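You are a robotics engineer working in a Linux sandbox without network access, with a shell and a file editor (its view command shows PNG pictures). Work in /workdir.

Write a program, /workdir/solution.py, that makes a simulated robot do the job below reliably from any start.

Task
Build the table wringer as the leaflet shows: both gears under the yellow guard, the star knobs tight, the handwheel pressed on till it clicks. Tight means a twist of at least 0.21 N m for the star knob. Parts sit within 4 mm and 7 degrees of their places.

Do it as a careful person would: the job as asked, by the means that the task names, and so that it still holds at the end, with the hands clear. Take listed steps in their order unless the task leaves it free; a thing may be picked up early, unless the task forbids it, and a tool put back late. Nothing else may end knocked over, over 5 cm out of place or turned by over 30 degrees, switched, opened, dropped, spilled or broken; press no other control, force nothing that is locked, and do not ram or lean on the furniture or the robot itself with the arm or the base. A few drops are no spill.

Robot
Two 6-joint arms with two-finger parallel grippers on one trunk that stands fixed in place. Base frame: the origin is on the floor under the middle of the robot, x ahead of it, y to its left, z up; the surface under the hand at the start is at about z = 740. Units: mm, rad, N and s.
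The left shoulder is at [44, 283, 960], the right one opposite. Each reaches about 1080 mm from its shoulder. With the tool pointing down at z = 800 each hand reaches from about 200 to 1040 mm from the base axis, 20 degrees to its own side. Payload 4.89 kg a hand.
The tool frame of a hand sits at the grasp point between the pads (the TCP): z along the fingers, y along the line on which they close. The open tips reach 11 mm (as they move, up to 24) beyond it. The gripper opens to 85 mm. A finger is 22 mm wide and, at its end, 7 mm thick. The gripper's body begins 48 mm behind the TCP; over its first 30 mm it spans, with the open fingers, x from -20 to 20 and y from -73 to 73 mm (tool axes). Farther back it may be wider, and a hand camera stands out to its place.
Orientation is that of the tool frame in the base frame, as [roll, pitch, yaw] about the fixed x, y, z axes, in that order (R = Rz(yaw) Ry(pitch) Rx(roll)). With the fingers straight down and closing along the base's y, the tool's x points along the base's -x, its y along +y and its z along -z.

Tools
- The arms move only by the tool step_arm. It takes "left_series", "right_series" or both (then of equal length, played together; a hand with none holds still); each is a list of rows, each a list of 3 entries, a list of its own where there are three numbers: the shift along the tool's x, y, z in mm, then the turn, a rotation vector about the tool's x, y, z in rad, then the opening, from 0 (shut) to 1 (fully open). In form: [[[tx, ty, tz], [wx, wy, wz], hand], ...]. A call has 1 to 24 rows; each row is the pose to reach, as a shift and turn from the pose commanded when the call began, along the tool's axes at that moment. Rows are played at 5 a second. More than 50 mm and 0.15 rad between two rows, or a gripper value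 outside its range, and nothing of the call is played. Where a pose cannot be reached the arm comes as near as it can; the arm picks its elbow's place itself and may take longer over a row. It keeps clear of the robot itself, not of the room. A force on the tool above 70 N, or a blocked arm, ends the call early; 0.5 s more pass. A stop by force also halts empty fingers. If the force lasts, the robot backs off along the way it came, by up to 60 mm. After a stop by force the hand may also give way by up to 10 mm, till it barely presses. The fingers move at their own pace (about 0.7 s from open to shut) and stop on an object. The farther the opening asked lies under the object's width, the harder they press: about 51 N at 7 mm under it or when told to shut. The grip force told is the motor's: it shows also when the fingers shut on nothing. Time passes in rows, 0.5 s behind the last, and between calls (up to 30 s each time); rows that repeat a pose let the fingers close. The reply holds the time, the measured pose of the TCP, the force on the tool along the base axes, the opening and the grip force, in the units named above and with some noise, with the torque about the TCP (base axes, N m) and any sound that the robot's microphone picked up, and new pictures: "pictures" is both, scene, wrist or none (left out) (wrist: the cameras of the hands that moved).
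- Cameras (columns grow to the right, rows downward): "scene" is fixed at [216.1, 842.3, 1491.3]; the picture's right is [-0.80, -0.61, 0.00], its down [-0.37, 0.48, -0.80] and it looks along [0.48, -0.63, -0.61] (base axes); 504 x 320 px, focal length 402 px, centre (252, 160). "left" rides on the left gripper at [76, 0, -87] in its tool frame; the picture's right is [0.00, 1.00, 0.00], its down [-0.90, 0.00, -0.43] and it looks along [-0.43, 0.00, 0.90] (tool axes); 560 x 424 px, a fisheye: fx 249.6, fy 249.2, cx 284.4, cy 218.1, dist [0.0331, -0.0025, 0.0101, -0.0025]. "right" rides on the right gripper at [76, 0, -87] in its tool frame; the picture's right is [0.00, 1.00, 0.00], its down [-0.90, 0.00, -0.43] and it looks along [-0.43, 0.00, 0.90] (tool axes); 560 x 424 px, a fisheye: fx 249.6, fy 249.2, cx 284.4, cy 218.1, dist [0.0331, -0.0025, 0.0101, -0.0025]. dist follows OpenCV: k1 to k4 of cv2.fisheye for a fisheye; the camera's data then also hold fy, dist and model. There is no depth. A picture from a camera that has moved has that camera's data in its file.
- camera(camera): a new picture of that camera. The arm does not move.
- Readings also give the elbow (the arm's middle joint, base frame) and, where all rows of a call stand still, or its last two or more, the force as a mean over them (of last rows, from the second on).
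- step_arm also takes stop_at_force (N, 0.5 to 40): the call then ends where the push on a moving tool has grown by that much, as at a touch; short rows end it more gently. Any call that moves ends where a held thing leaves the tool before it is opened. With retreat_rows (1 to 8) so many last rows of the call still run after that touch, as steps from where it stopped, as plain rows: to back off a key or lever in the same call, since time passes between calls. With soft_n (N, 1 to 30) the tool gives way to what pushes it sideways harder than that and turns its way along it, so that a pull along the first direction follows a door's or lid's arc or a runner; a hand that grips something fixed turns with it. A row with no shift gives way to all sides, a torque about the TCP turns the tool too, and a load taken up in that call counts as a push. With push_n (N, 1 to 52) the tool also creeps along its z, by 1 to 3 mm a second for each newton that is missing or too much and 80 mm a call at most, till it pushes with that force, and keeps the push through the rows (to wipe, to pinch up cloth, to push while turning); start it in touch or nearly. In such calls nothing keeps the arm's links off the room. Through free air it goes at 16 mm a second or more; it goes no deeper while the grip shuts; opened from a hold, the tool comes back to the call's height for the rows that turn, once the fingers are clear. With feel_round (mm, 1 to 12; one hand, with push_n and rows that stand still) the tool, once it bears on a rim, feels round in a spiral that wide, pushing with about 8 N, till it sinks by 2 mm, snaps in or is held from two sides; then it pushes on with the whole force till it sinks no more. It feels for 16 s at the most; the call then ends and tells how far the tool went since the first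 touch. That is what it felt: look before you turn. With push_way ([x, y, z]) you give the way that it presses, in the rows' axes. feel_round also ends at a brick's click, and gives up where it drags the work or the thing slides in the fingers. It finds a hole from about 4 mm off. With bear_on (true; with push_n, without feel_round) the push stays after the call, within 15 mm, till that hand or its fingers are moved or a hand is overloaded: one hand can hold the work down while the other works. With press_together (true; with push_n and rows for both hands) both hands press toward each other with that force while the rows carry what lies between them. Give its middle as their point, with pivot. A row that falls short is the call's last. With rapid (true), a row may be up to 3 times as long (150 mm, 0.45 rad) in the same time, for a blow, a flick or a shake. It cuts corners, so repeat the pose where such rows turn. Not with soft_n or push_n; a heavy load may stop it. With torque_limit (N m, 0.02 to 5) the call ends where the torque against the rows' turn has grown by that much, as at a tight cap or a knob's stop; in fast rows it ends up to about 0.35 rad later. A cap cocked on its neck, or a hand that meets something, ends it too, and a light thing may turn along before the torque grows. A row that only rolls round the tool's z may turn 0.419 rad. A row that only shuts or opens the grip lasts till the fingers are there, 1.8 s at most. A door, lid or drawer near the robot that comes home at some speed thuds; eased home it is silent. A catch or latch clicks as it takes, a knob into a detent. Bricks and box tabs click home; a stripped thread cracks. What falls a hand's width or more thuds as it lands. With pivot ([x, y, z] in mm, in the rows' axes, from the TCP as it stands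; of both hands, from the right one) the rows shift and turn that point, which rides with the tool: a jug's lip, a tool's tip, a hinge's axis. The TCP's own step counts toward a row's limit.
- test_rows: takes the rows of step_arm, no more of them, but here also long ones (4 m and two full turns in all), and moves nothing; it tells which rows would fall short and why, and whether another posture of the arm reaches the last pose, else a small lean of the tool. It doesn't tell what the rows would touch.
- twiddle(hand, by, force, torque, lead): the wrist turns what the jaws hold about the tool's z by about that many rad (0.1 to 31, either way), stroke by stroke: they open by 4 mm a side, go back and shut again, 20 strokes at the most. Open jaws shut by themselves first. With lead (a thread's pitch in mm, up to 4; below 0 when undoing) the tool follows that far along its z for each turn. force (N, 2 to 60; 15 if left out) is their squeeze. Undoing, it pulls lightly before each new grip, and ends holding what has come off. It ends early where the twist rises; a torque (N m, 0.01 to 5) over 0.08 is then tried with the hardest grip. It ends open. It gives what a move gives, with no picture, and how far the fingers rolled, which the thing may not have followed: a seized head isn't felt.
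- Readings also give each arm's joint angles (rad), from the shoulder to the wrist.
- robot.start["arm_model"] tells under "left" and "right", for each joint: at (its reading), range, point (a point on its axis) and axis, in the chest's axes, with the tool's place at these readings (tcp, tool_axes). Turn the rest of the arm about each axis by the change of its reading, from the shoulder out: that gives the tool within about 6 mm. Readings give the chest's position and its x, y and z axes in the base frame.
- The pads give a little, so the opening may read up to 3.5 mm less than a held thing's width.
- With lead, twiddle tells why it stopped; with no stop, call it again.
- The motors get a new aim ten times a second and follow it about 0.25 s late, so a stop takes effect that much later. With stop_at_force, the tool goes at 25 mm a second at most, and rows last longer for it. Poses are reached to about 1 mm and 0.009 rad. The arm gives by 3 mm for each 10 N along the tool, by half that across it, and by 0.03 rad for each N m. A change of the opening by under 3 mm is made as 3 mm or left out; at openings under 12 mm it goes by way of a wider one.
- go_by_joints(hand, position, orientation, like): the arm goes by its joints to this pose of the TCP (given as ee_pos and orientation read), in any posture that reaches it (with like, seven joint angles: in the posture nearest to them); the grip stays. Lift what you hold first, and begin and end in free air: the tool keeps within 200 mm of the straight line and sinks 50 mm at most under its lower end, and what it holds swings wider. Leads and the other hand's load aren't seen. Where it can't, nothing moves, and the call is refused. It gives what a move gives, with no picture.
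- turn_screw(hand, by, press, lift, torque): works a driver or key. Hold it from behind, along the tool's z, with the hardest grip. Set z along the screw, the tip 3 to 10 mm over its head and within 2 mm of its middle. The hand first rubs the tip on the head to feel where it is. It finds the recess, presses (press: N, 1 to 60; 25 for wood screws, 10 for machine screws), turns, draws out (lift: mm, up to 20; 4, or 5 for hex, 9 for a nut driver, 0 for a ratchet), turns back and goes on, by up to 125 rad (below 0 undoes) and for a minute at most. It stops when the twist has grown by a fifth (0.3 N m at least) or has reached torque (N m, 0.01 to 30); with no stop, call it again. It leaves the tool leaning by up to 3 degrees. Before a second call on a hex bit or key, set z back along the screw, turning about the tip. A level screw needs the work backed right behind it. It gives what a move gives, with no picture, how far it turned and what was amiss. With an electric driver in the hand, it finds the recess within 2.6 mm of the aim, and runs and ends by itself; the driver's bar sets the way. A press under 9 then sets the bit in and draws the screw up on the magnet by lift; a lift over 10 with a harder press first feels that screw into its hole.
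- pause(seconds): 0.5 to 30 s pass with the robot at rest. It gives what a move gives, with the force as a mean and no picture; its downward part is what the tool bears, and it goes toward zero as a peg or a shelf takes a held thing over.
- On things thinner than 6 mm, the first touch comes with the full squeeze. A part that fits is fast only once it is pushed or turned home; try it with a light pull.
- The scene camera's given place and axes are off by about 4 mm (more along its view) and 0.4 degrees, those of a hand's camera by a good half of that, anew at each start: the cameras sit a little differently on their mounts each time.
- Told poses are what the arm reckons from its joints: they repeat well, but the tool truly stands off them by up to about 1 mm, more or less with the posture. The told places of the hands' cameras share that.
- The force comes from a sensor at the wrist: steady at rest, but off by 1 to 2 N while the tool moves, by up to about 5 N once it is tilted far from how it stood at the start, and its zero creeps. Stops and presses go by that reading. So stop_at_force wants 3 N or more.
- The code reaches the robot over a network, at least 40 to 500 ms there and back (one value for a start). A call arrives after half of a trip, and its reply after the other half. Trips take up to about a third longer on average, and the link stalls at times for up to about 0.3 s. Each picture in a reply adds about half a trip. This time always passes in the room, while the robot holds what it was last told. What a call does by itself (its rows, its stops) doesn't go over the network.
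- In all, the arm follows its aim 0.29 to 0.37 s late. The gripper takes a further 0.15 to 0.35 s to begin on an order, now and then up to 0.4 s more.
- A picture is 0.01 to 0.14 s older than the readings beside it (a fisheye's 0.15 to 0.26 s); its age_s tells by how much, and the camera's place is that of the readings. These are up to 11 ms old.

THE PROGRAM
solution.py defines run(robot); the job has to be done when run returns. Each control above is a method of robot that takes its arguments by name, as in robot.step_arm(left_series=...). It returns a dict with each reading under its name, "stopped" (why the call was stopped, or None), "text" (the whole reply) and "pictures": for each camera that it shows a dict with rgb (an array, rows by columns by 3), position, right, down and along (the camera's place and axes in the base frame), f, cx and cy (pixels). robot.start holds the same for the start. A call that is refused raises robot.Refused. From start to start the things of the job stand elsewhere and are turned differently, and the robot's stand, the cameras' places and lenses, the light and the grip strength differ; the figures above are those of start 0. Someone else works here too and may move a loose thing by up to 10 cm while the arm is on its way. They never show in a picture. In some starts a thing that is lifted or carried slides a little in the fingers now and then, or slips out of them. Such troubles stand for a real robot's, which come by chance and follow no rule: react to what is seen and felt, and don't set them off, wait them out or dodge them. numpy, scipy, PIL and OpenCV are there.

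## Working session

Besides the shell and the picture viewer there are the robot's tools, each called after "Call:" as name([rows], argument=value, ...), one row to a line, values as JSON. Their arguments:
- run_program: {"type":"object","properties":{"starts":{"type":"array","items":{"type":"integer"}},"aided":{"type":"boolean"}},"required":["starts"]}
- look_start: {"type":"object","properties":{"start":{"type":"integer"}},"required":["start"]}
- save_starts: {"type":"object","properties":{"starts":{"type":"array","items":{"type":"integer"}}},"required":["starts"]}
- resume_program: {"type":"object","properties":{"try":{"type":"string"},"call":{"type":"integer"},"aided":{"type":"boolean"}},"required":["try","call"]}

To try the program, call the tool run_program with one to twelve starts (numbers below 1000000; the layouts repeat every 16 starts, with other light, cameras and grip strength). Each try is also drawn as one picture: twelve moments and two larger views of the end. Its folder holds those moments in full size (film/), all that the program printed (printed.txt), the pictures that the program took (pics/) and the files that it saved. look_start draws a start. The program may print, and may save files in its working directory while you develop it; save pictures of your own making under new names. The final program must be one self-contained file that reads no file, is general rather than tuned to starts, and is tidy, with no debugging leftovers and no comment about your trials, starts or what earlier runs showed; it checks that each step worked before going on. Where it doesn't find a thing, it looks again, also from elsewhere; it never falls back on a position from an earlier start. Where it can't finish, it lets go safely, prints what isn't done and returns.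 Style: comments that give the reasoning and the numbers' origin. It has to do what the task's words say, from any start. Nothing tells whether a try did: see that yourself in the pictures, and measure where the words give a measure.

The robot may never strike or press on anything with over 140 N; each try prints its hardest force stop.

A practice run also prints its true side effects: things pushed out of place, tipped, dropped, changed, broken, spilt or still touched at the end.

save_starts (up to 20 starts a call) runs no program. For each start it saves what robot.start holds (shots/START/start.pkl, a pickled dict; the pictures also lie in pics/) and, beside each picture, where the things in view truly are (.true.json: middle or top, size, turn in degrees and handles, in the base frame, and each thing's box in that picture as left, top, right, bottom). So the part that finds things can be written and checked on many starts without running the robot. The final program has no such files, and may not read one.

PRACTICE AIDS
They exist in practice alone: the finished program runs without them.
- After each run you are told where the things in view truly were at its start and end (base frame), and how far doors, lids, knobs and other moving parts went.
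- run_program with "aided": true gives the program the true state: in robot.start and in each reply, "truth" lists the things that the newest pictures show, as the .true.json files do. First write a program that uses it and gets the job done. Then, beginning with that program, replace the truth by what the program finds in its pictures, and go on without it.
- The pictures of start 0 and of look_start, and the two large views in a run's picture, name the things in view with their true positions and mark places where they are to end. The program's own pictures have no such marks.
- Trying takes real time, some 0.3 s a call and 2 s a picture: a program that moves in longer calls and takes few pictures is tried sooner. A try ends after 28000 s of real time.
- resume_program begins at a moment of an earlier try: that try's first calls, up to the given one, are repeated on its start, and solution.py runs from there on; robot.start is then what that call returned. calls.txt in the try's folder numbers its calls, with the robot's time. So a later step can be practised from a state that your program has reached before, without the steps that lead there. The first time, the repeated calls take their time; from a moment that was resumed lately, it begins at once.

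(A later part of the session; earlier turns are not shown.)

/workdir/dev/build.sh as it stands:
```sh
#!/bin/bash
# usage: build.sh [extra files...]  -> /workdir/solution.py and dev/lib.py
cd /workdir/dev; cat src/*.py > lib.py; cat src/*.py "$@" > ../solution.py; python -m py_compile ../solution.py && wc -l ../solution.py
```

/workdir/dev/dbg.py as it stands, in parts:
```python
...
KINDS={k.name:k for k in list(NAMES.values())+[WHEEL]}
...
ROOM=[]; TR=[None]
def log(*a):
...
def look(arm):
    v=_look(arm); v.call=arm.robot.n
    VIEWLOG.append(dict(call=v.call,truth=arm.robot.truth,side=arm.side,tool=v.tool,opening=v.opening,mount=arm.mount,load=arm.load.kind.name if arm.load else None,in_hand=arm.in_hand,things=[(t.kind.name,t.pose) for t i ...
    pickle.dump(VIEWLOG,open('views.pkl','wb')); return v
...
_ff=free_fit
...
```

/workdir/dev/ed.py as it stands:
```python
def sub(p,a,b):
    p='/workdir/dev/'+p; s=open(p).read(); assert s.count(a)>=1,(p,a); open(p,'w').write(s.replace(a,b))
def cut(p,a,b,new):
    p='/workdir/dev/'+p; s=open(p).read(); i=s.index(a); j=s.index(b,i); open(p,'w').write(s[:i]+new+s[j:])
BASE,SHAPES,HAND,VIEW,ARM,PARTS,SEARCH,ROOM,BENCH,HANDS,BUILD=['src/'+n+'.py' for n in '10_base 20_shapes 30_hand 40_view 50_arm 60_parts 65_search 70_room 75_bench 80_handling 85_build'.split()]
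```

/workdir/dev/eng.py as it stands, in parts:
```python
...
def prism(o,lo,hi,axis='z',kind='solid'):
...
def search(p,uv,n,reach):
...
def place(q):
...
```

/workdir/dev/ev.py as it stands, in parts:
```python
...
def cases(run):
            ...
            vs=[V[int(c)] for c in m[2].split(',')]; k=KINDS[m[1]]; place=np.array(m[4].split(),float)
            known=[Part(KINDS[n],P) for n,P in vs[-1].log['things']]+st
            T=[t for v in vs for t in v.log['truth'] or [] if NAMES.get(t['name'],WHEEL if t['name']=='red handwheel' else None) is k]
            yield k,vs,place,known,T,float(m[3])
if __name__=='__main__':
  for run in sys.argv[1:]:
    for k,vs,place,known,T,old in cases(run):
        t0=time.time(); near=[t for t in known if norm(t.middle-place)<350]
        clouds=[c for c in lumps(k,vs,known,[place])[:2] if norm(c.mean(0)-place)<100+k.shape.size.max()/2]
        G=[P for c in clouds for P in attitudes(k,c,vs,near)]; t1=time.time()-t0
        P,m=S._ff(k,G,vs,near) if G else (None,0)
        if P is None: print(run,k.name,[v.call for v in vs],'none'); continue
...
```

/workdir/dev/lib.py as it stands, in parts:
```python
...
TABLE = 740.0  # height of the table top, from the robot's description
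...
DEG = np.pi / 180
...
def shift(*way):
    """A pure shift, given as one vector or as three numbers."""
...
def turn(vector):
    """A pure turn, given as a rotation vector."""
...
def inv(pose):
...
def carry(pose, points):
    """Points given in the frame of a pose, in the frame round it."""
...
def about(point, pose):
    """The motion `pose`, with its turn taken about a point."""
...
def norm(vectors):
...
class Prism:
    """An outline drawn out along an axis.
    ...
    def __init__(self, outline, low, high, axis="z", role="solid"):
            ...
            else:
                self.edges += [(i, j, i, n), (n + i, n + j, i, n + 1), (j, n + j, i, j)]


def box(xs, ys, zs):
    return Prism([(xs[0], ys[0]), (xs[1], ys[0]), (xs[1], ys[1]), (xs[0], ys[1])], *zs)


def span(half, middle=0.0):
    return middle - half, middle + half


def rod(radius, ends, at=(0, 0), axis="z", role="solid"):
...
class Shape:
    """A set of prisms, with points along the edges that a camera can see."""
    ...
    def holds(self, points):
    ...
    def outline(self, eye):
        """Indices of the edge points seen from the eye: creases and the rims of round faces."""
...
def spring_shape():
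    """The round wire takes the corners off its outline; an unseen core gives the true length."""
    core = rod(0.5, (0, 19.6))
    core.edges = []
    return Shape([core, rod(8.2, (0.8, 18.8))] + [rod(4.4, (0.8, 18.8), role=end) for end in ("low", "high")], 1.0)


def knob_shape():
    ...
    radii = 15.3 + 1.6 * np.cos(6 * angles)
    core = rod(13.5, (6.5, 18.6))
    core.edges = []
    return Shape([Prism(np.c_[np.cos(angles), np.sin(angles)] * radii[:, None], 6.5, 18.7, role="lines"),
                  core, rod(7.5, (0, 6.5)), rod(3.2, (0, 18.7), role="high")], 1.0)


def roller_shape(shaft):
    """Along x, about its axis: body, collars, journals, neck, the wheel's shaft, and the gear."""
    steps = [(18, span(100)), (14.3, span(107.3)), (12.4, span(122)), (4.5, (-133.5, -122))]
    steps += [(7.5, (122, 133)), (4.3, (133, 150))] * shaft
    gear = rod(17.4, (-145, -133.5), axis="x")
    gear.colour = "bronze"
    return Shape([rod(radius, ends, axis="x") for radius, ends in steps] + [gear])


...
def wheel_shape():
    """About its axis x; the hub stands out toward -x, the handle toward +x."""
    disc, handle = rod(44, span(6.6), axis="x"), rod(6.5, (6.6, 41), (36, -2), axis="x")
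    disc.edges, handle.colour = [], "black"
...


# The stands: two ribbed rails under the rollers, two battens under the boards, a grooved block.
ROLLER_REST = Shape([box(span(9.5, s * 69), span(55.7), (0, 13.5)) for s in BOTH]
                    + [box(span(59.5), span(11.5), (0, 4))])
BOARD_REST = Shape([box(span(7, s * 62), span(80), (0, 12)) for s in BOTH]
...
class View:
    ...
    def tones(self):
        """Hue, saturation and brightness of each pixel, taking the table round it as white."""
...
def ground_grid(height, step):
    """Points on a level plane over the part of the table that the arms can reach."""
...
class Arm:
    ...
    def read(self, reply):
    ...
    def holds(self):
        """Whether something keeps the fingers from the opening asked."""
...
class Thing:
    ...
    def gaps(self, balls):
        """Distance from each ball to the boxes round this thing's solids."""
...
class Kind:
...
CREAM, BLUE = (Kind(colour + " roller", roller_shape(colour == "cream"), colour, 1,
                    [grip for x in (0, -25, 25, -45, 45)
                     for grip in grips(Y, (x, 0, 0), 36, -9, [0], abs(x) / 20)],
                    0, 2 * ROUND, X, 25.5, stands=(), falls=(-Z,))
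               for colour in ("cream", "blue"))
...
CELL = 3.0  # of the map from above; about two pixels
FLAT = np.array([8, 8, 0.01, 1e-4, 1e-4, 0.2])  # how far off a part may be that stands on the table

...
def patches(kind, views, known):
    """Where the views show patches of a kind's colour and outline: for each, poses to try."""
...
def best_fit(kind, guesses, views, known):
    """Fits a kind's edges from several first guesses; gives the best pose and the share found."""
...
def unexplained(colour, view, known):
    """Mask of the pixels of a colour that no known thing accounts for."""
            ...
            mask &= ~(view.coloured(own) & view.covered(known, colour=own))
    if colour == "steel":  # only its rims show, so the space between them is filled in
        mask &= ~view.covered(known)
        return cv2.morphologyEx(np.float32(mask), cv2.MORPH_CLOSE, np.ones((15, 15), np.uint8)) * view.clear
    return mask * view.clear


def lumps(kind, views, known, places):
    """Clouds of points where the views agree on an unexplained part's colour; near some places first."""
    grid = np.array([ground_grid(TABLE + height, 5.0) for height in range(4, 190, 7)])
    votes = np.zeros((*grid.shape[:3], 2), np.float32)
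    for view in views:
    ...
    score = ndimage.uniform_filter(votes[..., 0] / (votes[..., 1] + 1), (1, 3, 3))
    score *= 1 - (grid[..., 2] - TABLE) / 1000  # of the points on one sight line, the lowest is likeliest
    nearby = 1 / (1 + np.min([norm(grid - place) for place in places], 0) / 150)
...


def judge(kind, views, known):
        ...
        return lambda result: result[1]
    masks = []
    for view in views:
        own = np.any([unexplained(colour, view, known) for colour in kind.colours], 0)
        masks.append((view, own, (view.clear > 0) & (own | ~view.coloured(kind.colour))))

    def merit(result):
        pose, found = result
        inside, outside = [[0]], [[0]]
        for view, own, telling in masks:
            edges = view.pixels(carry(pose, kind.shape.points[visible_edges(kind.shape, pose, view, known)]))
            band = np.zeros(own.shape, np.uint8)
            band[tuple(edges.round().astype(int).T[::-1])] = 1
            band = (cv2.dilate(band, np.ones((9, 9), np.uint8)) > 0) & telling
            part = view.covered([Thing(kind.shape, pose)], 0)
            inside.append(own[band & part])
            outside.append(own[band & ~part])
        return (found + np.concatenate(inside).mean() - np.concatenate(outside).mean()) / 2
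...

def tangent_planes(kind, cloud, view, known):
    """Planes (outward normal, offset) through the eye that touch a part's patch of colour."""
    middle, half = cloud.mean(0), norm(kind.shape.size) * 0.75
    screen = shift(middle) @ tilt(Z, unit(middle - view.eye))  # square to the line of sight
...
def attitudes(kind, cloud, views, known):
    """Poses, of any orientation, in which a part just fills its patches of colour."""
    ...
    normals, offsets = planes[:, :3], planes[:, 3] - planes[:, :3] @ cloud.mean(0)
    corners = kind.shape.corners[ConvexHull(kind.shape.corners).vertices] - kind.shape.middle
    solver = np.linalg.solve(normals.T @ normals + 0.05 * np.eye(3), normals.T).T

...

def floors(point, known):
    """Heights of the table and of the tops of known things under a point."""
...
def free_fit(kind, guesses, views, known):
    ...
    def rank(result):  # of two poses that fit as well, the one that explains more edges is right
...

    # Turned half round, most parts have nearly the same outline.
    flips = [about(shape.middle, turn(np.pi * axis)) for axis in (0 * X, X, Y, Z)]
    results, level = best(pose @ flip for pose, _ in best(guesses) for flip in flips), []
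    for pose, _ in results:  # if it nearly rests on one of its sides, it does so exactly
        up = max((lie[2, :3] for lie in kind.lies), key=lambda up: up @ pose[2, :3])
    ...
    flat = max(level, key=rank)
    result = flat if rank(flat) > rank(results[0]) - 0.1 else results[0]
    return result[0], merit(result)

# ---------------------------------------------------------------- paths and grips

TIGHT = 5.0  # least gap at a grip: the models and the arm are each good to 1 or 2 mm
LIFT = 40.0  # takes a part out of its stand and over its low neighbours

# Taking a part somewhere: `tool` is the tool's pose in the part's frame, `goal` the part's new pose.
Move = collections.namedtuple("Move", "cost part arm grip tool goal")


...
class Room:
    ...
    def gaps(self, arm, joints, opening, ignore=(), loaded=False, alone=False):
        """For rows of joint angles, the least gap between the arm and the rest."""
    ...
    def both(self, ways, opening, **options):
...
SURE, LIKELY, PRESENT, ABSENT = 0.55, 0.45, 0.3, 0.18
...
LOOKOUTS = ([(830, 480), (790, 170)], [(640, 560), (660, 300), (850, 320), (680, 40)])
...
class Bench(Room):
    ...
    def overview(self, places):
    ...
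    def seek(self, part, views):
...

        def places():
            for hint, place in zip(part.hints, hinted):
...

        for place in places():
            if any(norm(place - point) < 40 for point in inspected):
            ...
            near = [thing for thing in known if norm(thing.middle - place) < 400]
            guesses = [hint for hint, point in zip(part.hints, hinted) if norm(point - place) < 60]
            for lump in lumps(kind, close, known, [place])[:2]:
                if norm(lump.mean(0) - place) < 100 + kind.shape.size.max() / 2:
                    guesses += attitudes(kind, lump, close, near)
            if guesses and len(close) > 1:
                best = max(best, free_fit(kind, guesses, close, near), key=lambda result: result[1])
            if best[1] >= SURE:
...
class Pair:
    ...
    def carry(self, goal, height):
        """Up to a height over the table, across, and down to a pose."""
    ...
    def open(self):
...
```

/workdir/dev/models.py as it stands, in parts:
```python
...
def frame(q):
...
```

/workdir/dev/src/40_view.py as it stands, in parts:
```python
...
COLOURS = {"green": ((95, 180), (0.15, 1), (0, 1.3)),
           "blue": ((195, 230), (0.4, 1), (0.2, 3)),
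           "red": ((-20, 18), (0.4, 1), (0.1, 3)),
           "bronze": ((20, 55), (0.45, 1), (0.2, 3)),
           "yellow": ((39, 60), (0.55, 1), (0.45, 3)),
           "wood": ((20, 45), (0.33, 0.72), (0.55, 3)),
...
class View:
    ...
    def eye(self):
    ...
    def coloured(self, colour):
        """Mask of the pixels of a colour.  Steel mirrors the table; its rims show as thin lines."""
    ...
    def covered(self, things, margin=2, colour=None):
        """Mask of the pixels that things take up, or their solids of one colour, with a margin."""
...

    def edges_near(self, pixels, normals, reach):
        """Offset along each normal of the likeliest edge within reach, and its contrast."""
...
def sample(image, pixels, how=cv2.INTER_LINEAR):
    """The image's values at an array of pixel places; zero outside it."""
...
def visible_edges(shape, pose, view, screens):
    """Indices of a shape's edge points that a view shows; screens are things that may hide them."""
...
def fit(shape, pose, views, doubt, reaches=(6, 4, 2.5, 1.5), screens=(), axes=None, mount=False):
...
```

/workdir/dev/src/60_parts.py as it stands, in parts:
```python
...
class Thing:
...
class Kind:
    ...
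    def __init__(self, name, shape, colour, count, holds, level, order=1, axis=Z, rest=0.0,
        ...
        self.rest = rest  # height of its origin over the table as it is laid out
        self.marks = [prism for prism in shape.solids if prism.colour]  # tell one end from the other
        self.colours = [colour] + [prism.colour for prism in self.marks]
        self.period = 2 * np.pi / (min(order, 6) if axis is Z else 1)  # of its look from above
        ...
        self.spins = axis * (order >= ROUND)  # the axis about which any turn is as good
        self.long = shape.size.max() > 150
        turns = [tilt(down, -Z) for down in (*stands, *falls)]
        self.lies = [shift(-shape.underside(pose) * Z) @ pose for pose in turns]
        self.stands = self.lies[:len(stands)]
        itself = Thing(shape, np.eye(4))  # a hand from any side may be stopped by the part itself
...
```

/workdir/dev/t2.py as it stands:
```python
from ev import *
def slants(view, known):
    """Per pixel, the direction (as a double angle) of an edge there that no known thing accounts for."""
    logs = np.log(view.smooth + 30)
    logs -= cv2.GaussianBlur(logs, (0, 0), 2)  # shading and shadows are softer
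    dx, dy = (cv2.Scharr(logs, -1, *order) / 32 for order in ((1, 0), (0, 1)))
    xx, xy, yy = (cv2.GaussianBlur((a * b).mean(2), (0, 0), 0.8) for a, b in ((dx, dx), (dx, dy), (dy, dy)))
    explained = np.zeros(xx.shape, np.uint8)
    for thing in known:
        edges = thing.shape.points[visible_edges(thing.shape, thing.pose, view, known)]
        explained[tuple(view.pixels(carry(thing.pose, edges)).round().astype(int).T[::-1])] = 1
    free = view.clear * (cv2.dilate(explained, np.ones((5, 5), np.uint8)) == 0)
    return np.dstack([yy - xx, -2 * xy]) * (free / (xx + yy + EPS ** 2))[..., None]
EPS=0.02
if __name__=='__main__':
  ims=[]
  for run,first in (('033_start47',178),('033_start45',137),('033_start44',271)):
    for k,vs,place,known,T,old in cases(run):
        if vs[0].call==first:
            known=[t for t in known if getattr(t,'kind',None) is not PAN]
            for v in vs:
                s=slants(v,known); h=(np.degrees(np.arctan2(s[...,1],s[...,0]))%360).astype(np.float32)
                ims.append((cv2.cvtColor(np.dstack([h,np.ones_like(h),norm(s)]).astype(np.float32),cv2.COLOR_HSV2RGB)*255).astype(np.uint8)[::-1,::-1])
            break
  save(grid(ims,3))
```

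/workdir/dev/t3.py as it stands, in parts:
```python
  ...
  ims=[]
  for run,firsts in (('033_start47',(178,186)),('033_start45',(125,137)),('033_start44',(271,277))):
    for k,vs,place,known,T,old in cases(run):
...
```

View /workdir/view/a.png

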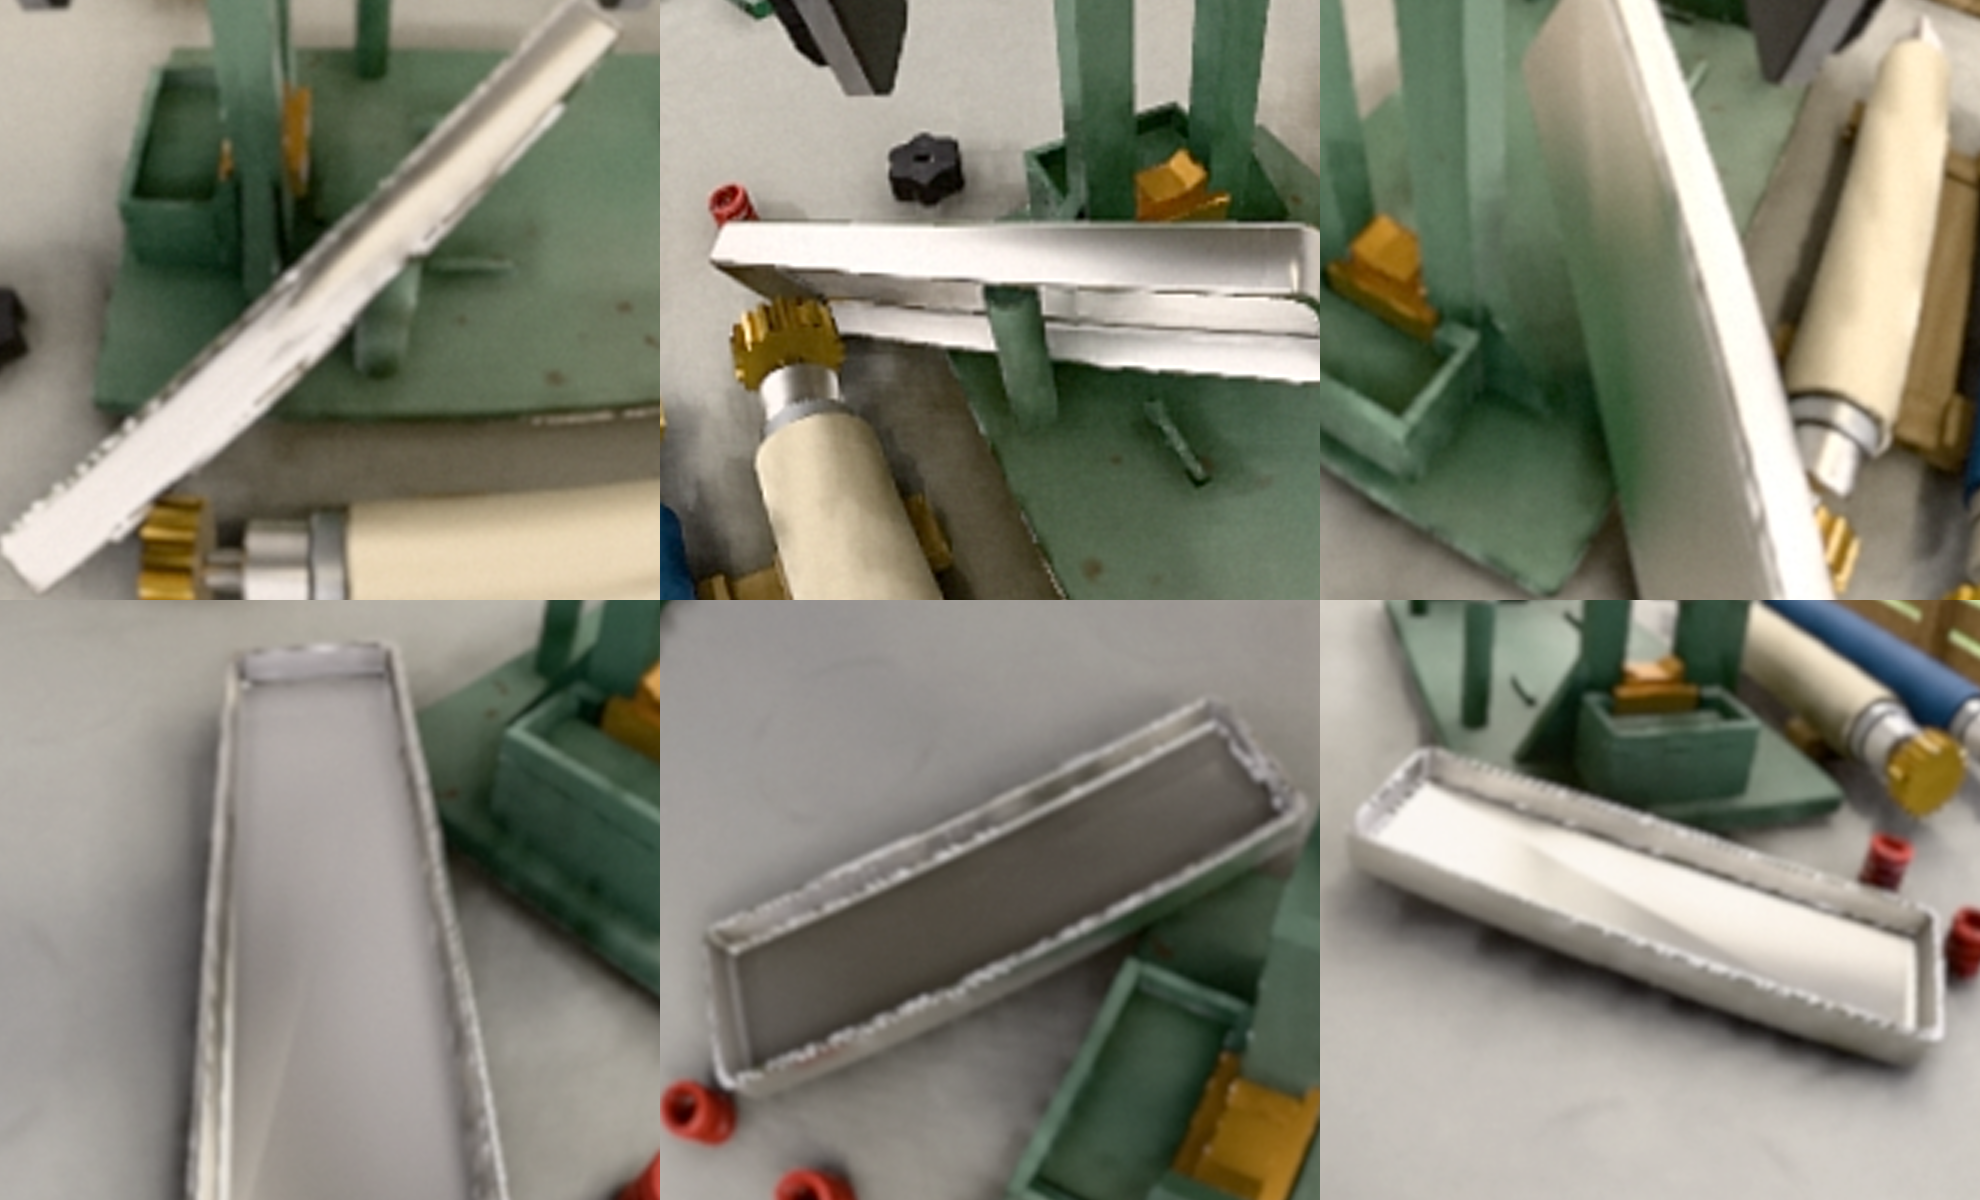

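```bash
cd /workdir/dev; cp -r src src_v033; cat > e.py <<'E'
from ed import *
# --- shapes
sub(SHAPES,'''    steps = [(18, span(100)), (14.3, span(107.3)), (12.4, span(122)), (4.5, (-133.5, -122))]
    steps += [(7.5, (122, 133)), (4.3, (133, 150))] * shaft
    gear = rod(17.4, (-145, -133.5), axis="x")
    gear.colour = "bronze"
    return Shape([rod(radius, ends, axis="x") for radius, ends in steps] + [gear])
''','''    steps = [(14.3, span(107.3)), (12.4, span(122)), (4.5, (-133.5, -122))]
    steps += [(7.5, (122, 133)), (4.3, (133, 150))] * shaft
    return Shape([rod(18, span(100), axis="x"), rod(17.4, (-145, -133.5), axis="x").painted("bronze")]
                 + [rod(radius, ends, axis="x").painted("steel") for radius, ends in steps])
''')
sub(SHAPES,'''                self.edges += [(i, j, i, n), (n + i, n + j, i, n + 1), (j, n + j, i, j)]
''','''                self.edges += [(i, j, i, n), (n + i, n + j, i, n + 1), (j, n + j, i, j)]

    def painted(self, colour):
        self.colour = colour
        return self

    def unseen(self):
        """Without edges: it only stands in the way."""
        self.edges = []
        return self
''')
sub(SHAPES,'''    core = rod(0.5, (0, 19.6))
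    core.edges = []
    return Shape([core, rod(8.2, (0.8, 18.8))] + [rod(4.4, (0.8, 18.8), role=end) for end in ("low", "high")], 1.0)
''','''    return Shape([rod(0.5, (0, 19.6)).unseen(), rod(8.2, (0.8, 18.8))]
                 + [rod(4.4, (0.8, 18.8), role=end) for end in ("low", "high")], 1.0)
''')
sub(SHAPES,'''    core = rod(13.5, (6.5, 18.6))
    core.edges = []
''','')
sub(SHAPES,"core, rod(7.5, (0, 6.5))","rod(13.5, (6.5, 18.6)).unseen(), rod(7.5, (0, 6.5))")
cut(SHAPES,'''    disc, handle = rod(44''','''\n\n# The stands''','''    return Shape([rod(44, span(6.6), axis="x").unseen(), rod(44.4, span(6.7), axis="x", role="lines"),
                  rod(12.5, (-14.9, 6.4), axis="x"), rod(5.8, (-14.9, 6.4), axis="x", role="low"),
                  rod(6.5, (6.6, 41), (36, -2), axis="x").painted("black")]
                 + [rod(35, span(6.7), axis="x", role=end) for end in ("low", "high")])
''')
sub(SHAPES,'''# The stands: two''','''PAN_FLOOR = Shape([box(span(93.5), span(26.5), (0, 1.5))])

# The stands: two''')
# --- kinds
sub(PARTS,'''        self.marks = [prism for prism in shape.solids if prism.colour]  # tell one end from the other
''','''        self.body = [prism for prism in shape.solids if not prism.colour]
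        self.marks = [prism for prism in shape.solids if prism.colour in COLOURS]  # tell end from end
''')
sub(PARTS,'''        self.long = shape.size.max() > 150
''','''        self.long = shape.size.max() > 150
        # Turned half round, most parts have nearly the same outline.
        self.twins = [about(shape.middle, turn(np.pi * axis)) for axis in (0 * X, X, Y, Z)]
''')
open('src/60_parts.py','a').write('''WHEEL.twins = [turn(np.pi * side * Z) @ turn(i * 20 * DEG * X) for side in (0, 1) for i in range(18)]
''')
# --- search
cut(SEARCH,'''    masks = []
''','''\n\ndef tangent_planes''','''    masks = []
    for view, colour in itertools.product(views, kind.colours):
        own = unexplained(colour, view, known) > 0
        masks.append((view, colour, own, (view.clear > 0) & (own | ~view.coloured(colour))))

    def merit(result):
        part, inside, outside = Part(kind, result[0]), [[0]], [[0]]
        bands = {view: view.outlined([part], 4, known) for view in views}
        for view, colour, own, telling in masks:
            band = bands[view] & telling
            inside.append(own[band & view.covered([part], 0, colour)])
            outside.append(own[band & view.covered([part], 5, colour) & ~view.covered([part], 0)])
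        return (result[1] + np.concatenate(inside).mean() - np.concatenate(outside).mean()) / 2

    return merit
''')
sub(SEARCH,'''    own = np.any([unexplained(colour, view, known) for colour in kind.colours], 0)
    patch = sample(np.float32(own), view.pixels(carry(screen, places))) > 0.5
''','''    patch = sample(unexplained(kind.colour, view, known), view.pixels(carry(screen, places))) > 0.5
''')
sub(SEARCH,'''    corners = kind.shape.corners[ConvexHull(kind.shape.corners).vertices] - kind.shape.middle
''','''    corners = np.vstack([prism.corners for prism in kind.body]) - kind.shape.middle
    corners = corners[ConvexHull(corners).vertices]
''')
sub(SEARCH,'''def floors(point''','''def slants(view, known):
    """Per pixel, a quadratic form that is 1 along a sharp edge of no known thing and -1 across it."""
    logs = np.log(view.smooth + 30)
    logs -= cv2.GaussianBlur(logs, (0, 0), 2)  # takes out shading and shadows
    dx, dy = (cv2.Scharr(logs, -1, *order) / 32 for order in ((1, 0), (0, 1)))
    xx, xy, yy = (cv2.GaussianBlur(both.mean(2), (0, 0), 0.8) for both in (dx * dx, dx * dy, dy * dy))
    telling = view.clear * view.covered([TABLE_TOP]) * ~view.outlined(known, 3, known)
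    form = np.dstack([yy - xx, -2 * xy, -2 * xy, xx - yy]) * (telling / (xx + yy + 0.02 ** 2))[..., None]
    return cv2.GaussianBlur(form, (0, 0), 1.5)


def along_edges(shape, place, views, known):
    """Poses near a place in which a long part's edges run along unexplained edges in the pictures.

    This needs no colour, so it also finds the mirroring pan and the green bar on the green frame.
    """
    step = 4.0
    grid = np.r_[place[:2] - 220, TABLE - 2 * step] + step * np.moveaxis(np.indices((110, 110, 55)), 0, -1)
    solid = grid[..., 2] < TABLE
    for thing in known:
        near = box_distance(carry(inv(thing.pose), grid), thing.shape.low, thing.shape.high) == 0
        solid[near] |= thing.shape.holds(carry(inv(thing.pose), grid[near]))
    field = np.zeros((*solid.shape, 3, 3), np.float32)  # the same forms, for directions in the room
    for view in views:
        pixels = view.pixels(grid)
        slopes = np.float32(np.stack(np.gradient(pixels, axis=(0, 1, 2)), -2))
        slopes /= np.sqrt(np.sum(slopes ** 2, (-1, -2), keepdims=True) / 2) + 1e-9
        forms = sample(slants(view, known), pixels).reshape(*solid.shape, 2, 2)
        field += slopes @ forms @ np.swapaxes(slopes, -1, -2) / len(views)
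    field[solid] = -0.2 * np.eye(3)
    picks = np.linspace(0, len(shape.points) - 1, 60).astype(int)

    def support(field, turns, middles):
        points, ways = (rows @ np.swapaxes(turns, 1, 2)
                        for rows in (shape.points[picks] - shape.middle, shape.along[picks]))
        cells = np.rint((points + middles[:, None] - grid[0, 0, 0]) / step).astype(int)
        forms = field[tuple(np.moveaxis(np.clip(cells, 0, np.array(solid.shape) - 1), -1, 0))]
        return np.einsum("npi,npij,npj->n", ways, forms, ways)

    # Many poses are tried at random; the best are shaken about, ever more gently, in an ever sharper field.
    random = np.random.default_rng(0)
    turns = Rotation.from_euler("xyz", random.uniform(-1, 1, (60000, 3)) * [np.pi, 0.9, np.pi]).as_matrix()
    middles = np.r_[place[:2], TABLE + 85] + random.uniform(-1, 1, (60000, 3)) * [120, 120, 80]
    for blur, count in (2.5, 3000), (2, 1000), (1.5, 500), (1, 300), (0.5, 200):
        soft = ndimage.gaussian_filter(field, (blur, blur, blur, 0, 0))
        scores = support(soft, turns, middles)
        best = scores.argsort()[-count:]
        turns, middles, scores = turns[best], middles[best], scores[best]
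        for _ in range(30):
            turned = turns @ Rotation.from_rotvec(random.normal(0, blur, (count, 3)) * [0.12, 0.025, 0.025]).as_matrix()
            moved = middles + np.einsum("nij,nj->ni", turns, random.normal(0, blur, (count, 3)) * [4, 2, 2])
            tried = support(soft, turned, moved)
            better = tried > scores
            turns[better], middles[better], scores[better] = turned[better], moved[better], tried[better]
    poses = []
    for i in np.argsort(-scores):  # the best that differ
        pose = shift(middles[i] - turns[i] @ shape.middle)
        pose[:3, :3] = turns[i]
        if all(norm(carry(pose, shape.middle) - carry(other, shape.middle)) > 5
               or np.abs(pose.T @ other).diagonal()[:3].min() < 0.99 for other in poses):
            poses.append(pose)
    return poses[:16]


def open_side(pose, views, known):
    """The pan's pose or that turned over: only its open side shows the edges of its floor."""
    def vote(pose):
        screens = [Thing(PAN.shape, pose), *known]
        seen = sum(len(visible_edges(PAN_FLOOR, pose, view, screens)) for view in views)
        return seen * (fit(PAN_FLOOR, pose, views, [0.5] * 3 + [0.005] * 3, (3, 2), screens)[1] - 0.3)

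    return max(pose, pose @ PAN.twins[1], key=vote)


def floors(point''')
cut(SEARCH,'''    # Turned half round, most''','''    for pose, _ in results:''','''    likeliest = best(guesses)[:max(2, 16 // len(kind.twins))]
    results, level = best(pose @ twin for pose, _ in likeliest for twin in kind.twins), []
''')
sub(SEARCH,'''FLAT = np''','''TABLE_TOP = Thing(Shape([box((575, 1050), span(690), (-1, 0))], 100), shift(TABLE * Z))  # up to the leaflet
FLAT = np''')
sub(VIEW,'''    def edges_near(self''','''    def outlined(self, things, margin, screens):
        """Mask of the pixels within a margin of the things' visible edges."""
        mask = np.zeros(self.rgb.shape[:2], np.uint8)
        for thing in things:
            edges = thing.shape.points[visible_edges(thing.shape, thing.pose, self, screens)]
            mask[tuple(self.pixels(carry(thing.pose, edges)).round().astype(int).T[::-1])] = 1
        return cv2.dilate(mask, np.ones((2 * margin + 1,) * 2, np.uint8)) > 0

    def edges_near(self''')
E
python e.py; grep -n "def covered" -A16 src/40_view.py
```

```text
95:    def covered(self, things, margin=2, colour=None):
96-        """Mask of the pixels that things take up, or their solids of one colour, with a margin."""
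97-        mask = np.zeros(self.rgb.shape[:2], np.uint8)
98-        for thing in things:
99-            for prism in thing.shape.solids:
100-                if colour not in (None, prism.colour or thing.colour):
101-                    continue
102-                corners = carry(thing.pose, prism.corners)
103-                # The lens bends long edges, so points along them go into the hull too.
104-                points = [np.linspace(corners, np.roll(corners, k, 0), 5) for k in (1, len(corners) // 2)]
105-                hull = cv2.convexHull(self.pixels(np.reshape(points, (-1, 3))).round().astype(np.int32))
106-                cv2.fillConvexPoly(mask, hull, 1)
107-        return cv2.dilate(mask, np.ones((2 * margin + 1,) * 2, np.uint8)) > 0
108-
109-    def outlined(self, things, margin, screens):
110-        """Mask of the pixels within a margin of the things' visible edges."""
111-        mask = np.zeros(self.rgb.shape[:2], np.uint8)
```

```bash
cd /workdir/dev; cat > e.py <<'E'
from ed import *
sub(PARTS,'''        # Turned half round, most parts have nearly the same outline.
        self.twins = [about(shape.middle, turn(np.pi * axis)) for axis in (0 * X, X, Y, Z)]
''','''        # Turned half round, most parts have nearly the same outline.
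        self.twins = [about((self.body.min(0) + self.body.max(0)) / 2, turn(np.pi * axis))
                      for axis in (0 * X, X, Y, Z)]
''')
sub(PARTS,'''        self.body = [prism for prism in shape.solids if not prism.colour]
''','''        self.body = np.vstack([prism.corners for prism in shape.solids if not prism.colour])
''')
sub(SEARCH,'''    corners = np.vstack([prism.corners for prism in kind.body]) - kind.shape.middle
    corners = corners[ConvexHull(corners).vertices]
''','''    corners = kind.body[ConvexHull(kind.body).vertices] - kind.shape.middle
''')
cut(SEARCH,'''    if colour == "steel":  # only its rims''','''    return mask * view.clear''','')
sub(SEARCH,'''    score *= 1 - (grid''','''    score *= TABLE_TOP.gaps(np.dstack([*np.moveaxis(grid[:1], -1, 0), np.zeros(grid.shape[1:3])])) < 30
    score *= 1 - (grid''') if 0 else None
sub(SEARCH,'''    grid = np.array([ground_grid(TABLE + height, 5.0) for height in range(4, 190, 7)])
''','''    grid = np.array([ground_grid(TABLE + height, 5.0, TABLE_TOP.shape) for height in range(4, 190, 7)])
''') if 0 else None
sub(SEARCH,'''    result = flat if rank(flat) > rank(results[0]) - 0.1 else results[0]
    return result[0], merit(result)''','''    result = flat if rank(flat) > rank(results[0]) - 0.1 else results[0]
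    return open_side(result[0], views, known) if kind is PAN else result[0], merit(result)


def first_guesses(kind, place, views, known):
    """Poses to try for a part that may lie anyhow near a place."""
    guesses = along_edges(kind.shape, place, views, known) if kind.long else []
    for lump in lumps(kind, views, known, [place])[:2] if kind is not PAN else []:
        if norm(lump.mean(0) - place) < 100 + kind.shape.size.max() / 2:
            guesses += attitudes(kind, lump, views, known)
    return guesses''')
cut(BENCH,'''        def places():''','''        for place in places():''','''        def sightings(count):
            if kind is PAN:  # it has no colour of its own, but neither does it roll away
                return hinted + [poses[0][:3, 3] for poses in patches(kind, views, known)]
            return [lump.mean(0) for lump in lumps(kind, views, known, hinted)[:count]]

        def places():
            for hint, place in zip(part.hints, hinted):
                if best_fit(kind, [hint], views, known)[1] >= SURE:
                    yield place
            yield from sightings(2) + hinted
            views.extend(self.overview(LOOKOUTS[1]))
            yield from sightings(6)

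''')
cut(BENCH,'''            guesses = [hint for hint, point''','''                best = max(best''','''            guesses = [hint for hint, point in zip(part.hints, hinted) if norm(point - place) < 60]
            guesses += first_guesses(kind, place, close, near) if close else []
            if guesses and len(close) > 1:
''')
s=open('ev.py').read()
s=s.replace('''        clouds=[c for c in lumps(k,vs,known,[place])[:2] if norm(c.mean(0)-place)<100+k.shape.size.max()/2]
        G=[P for c in clouds for P in attitudes(k,c,vs,near)]; t1=time.time()-t0
''','''        G=first_guesses(k,place,vs,near); t1=time.time()-t0
''').replace('''        t0=time.time(); near''','''        if os.environ.get('K') and not re.search(os.environ['K'],k.name) or os.environ.get('C') and str(vs[0].call) not in os.environ['C'].split(','): continue
        t0=time.time(); near''').replace('''            known=[Part(KINDS[n],P) for n,P in vs[-1].log['things']]+st
''','''            known=[Part(KINDS[n],P) for n,P in vs[-1].log['things']]
            lost=vs[-1].log.get('lost')
            known=([t for t,l in zip(known,lost) if not l] if lost else [t for t in known if t.kind is not k or k.count>1])+st
''')
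open('ev.py','w').write(s)
sub('dbg.py',"in_hand=arm.in_hand,things=","in_hand=arm.in_hand,lost=[bool(t.hints) for t in ROOM[0].things if isinstance(t,Part)] if ROOM else [],things=")
E
python e.py; ./build.sh dbg.py; cat > t.py <<'E'
from vw import *
ims=[]
for run in ('033_start44','033_start45','032_start49','032_start53','030_start39'):
    V=views(run)
    for v in (V[0],V[2]):
        sh=Shape([box((575,1050),span(690),(-1,0))],6); ims.append(draw(v,[(sh,TABLE_TOP.pose)],1))
save(grid(ims[:9],3))
E
python t.py; (C=178,186 K=pan python ev.py 033_start47;  C=125,137 K=pan python ev.py 033_start45; C=271,277 K=pan python ev.py 033_start44) & (C=325,332,340,445 K=roller python ev.py 033_start44; C=658,665,699,672 K=wheel python ev.py 033_start46); wait
```

```text
2521 ../solution.py
start47 drip pan [178, 181, 184] old 0.06 merit 0.65 found 0.60 [751.  89. 781.] tilt 157 | [ 0.8  0.8 -1.2] 23 16 5s 11s
start47 drip pan [186, 189, 192] old 0.17 merit 0.66 found 0.64 [751.  89. 780.] tilt 158 | [ 0.6  1.  -2.3] 23 16 4s 9s
start44 cream roller [325, 327, 330] old 0.42 merit 0.50 found 0.74 [733.  24. 766.] tilt 162 | [-0.3 -0.1 -0.1] 90 47 6s 20s
start45 drip pan [125, 128, 131] old 0.30 merit 0.71 found 0.70 [757.  98. 797.] tilt 71 | [-0.6  0.2 -0.1] 107 16 4s 9s
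start44 cream roller [332, 334, 337] old 0.43 merit 0.49 found 0.78 [733.  23. 766.] tilt 161 | [ 0.1 -0.9 -0.4] 90 42 6s 18s
start45 drip pan [137, 140, 143] old 0.00 merit 0.53 found 0.47 [755.  99. 800.] tilt 72 | [-3.3  1.1  2.7] 107 15 4s 9s
start44 drip pan [271, 273, 275] old 0.27 merit 0.56 found 0.50 [871. 212. 755.] tilt 174 | [ 0.1 -0.7 -1.9] 6 7 4s 8s
start44 cream roller [340, 343, 346] old 0.36 merit 0.30 found 0.54 [735.  26. 774.] tilt 16 | [2.5 1.8 8.1] 90 43 6s 16s
start44 drip pan [277, 279, 282] old 0.56 merit 0.56 found 0.53 [872. 211. 757.] tilt 172 | [ 1.2 -2.   0.5] 6 3 4s 7s
start44 blue roller [445, 448, 451] old 0.59 merit 0.67 found 0.81 [735.  44. 758.] tilt 0 | [ 0.2  0.1 -0. ] 90 44 5s 16s
start46 handwheel [658, 660, 662] old 0.25 merit 0.75 found 0.80 [818. 142. 790.] tilt 39 | [ 0.  -0.6  0.7] 61 48 1s 20s
start46 handwheel [665, 667, 669] old 0.26 merit 0.41 found 0.33 [818. 149. 794.] tilt 34 | [0.4 6.2 4.8] 61 48 1s 21s
033_start46 handwheel [672, 674, 678] none
start46 handwheel [699, 701, 704] old 0.18 merit 0.77 found 0.78 [818. 143. 789.] tilt 38 | [ 0.4 -0.   0.3] 61 48 1s 21s
```

View /workdir/view/a.png

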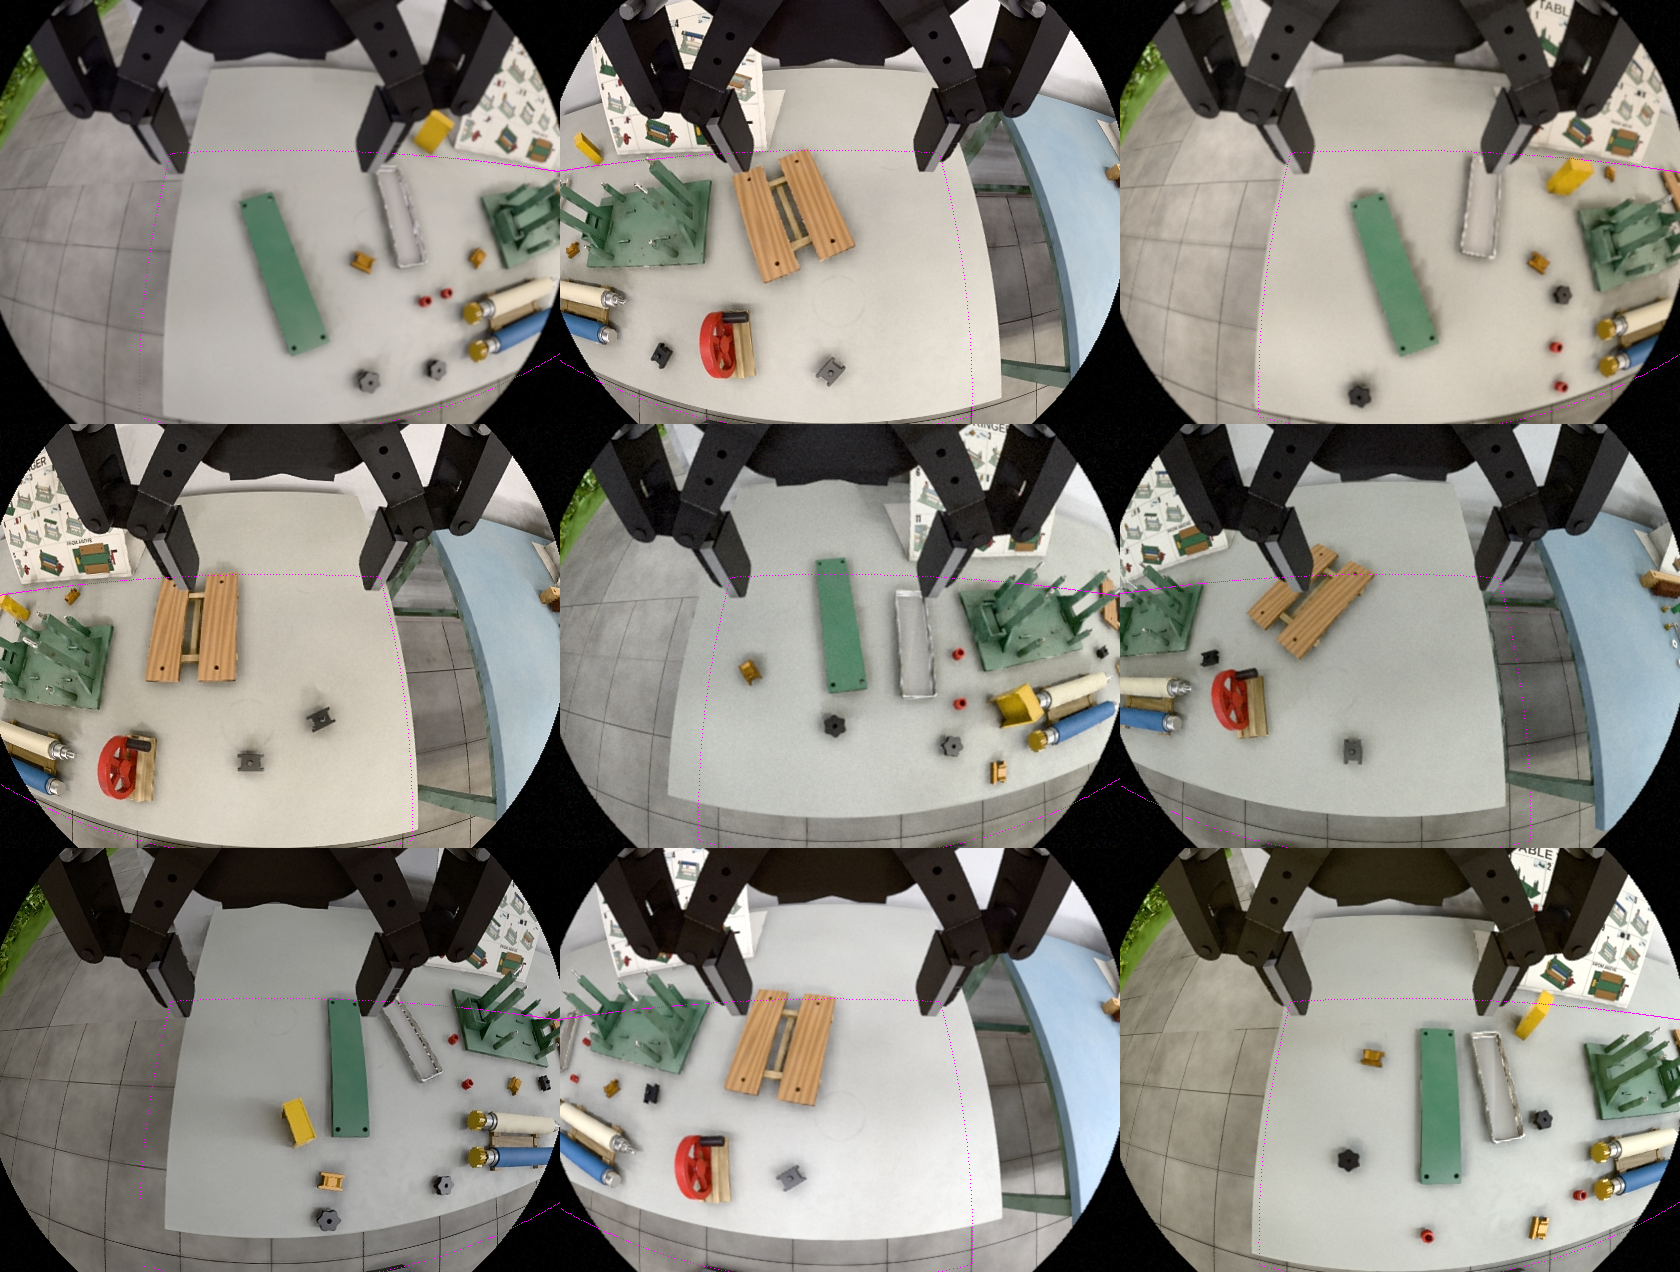

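```bash
cd /workdir/dev; cat > e.py <<'E'
from ed import *
sub(SHAPES,'''def box(xs, ys, zs):
    return Prism([(xs[0], ys[0]), (xs[1], ys[0]), (xs[1], ys[1]), (xs[0], ys[1])], *zs)''','''def box(xs, ys, zs, role="solid"):
    return Prism([(xs[0], ys[0]), (xs[1], ys[0]), (xs[1], ys[1]), (xs[0], ys[1])], *zs, role=role)''')
sub(SHAPES,'''PAN_FLOOR = Shape([box(span(93.5), span(26.5), (0, 1.5))])''','''PAN_FLOOR = Shape([box(span(95), span(28), (0, 1)).unseen(), box(span(93), span(26), (0, 2), "high")])''')
sub(SEARCH,'''TABLE_TOP = Thing(Shape([box((575, 1050), span(690), (-1, 0))], 100), shift(TABLE * Z))  # up to the leaflet
''','''TABLE_TOP = Thing(Shape([box((590, 1070), span(680), (-1, 0))], 100), shift(TABLE * Z))  # roughly, to the leaflet
''')
E
python e.py; ./build.sh dbg.py; cat > t.py <<'E'
from ev import *
def osd(pose, views, known):
    for P in pose, pose @ PAN.twins[1]:
        screens = [Thing(PAN.shape, P), *known]
        print('   tilt %.0f'%np.degrees(np.arccos(P[2,2])),[(len(visible_edges(PAN_FLOOR, P, v, screens)), round(float(fit(PAN_FLOOR, P, [v], [0.5] * 3 + [0.005] * 3, (3, 2), screens)[1]),2)) for v in views])
    return pose
S.open_side=osd
for run,firsts in (('033_start47',(178,186)),('033_start45',(125,137)),('033_start44',(271,277))):
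    for k,vs,place,known,T,old in cases(run):
        if vs[0].call in firsts:
            print(run,T[0]['tilt']); S._ff(k,first_guesses(k,place,vs,known),vs,known)
E
python t.py
```

```text
2521 ../solution.py
033_start47 23
   tilt 23 [(135, 0.79), (206, 0.47), (107, 0.85)]
   tilt 157 [(0, 0.0), (0, 0.0), (0, 0.0)]
033_start47 23
   tilt 22 [(115, 0.56), (185, 0.52), (95, 0.8)]
   tilt 158 [(0, 0.0), (0, 0.0), (0, 0.0)]
033_start45 107
   tilt 71 [(0, 0.0), (0, 0.0), (0, 0.0)]
   tilt 109 [(0, 0.0), (85, 0.71), (0, 0.0)]
033_start45 107
   tilt 108 [(0, 0.0), (89, 0.84), (0, 0.0)]
   tilt 72 [(0, 0.0), (0, 0.0), (129, 0.14)]
033_start44 6
   tilt 7 [(134, 0.65), (109, 0.33), (111, 0.66)]
   tilt 173 [(0, 0.0), (0, 0.0), (0, 0.0)]
033_start44 6
   tilt 174 [(0, 0.0), (0, 0.0), (0, 0.0)]
   tilt 6 [(189, 0.7), (139, 0.85), (133, 0.84)]
```

```bash
cd /workdir/dev; cat > t.py <<'E'
from ev import *
ims=[]
for run,cs in (('033_start44',(325,327,330)),('033_start45',(125,128,131)),('033_start47',(178,181,184))):
    for v in views(run):
        if v.call in cs:
            P=[P for n,P in v.log['things'] if n=='cream roller'][0]
            if '44' in run: P=shift(733,24,766)@P@shift(0,0,0); P[:3,3]=(733,24,766)
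            a=v.rgb.copy(); a[v.coloured('cream')]=(255,0,255); ims.append(a[::-1,::-1])
            m=cv2.erode(v.covered([Part(CREAM,P)],0,'cream').astype(np.uint8),np.ones((5,5),np.uint8))>0
            print(run,v.call,np.percentile(v.tones[m],[10,50,90],axis=0).T.round(2).tolist())
save(grid(ims,3))
E
python t.py
```

```text
033_start44 325 [[37.45, 40.02, 42.22], [0.13, 0.16, 0.18], [1.13, 1.3, 1.36]]
033_start44 327 [[34.71, 36.03, 39.31], [0.11, 0.16, 0.36], [0.46, 1.13, 1.21]]
033_start44 330 [[-1.15, 17.52, 34.23], [0.05, 0.08, 0.12], [0.97, 1.44, 1.55]]
033_start45 125 [[35.72, 38.18, 41.76], [0.06, 0.09, 0.14], [1.05, 1.34, 1.39]]
033_start45 128 [[-40.52, -21.21, 231.31], [0.07, 0.11, 0.15], [1.21, 1.87, 2.26]]
033_start45 131 [[-14.3, -4.19, 252.39], [0.06, 0.1, 0.14], [1.07, 1.65, 1.94]]
033_start47 178 [[-17.8, 17.52, 28.37], [0.08, 0.11, 0.18], [0.95, 1.52, 1.84]]
033_start47 181 [[-29.08, 218.89, 280.75], [0.02, 0.08, 0.14], [0.91, 1.36, 2.47]]
033_start47 184 [[-48.81, 9.62, 285.7], [0.06, 0.12, 0.39], [0.54, 1.2, 1.9]]
```

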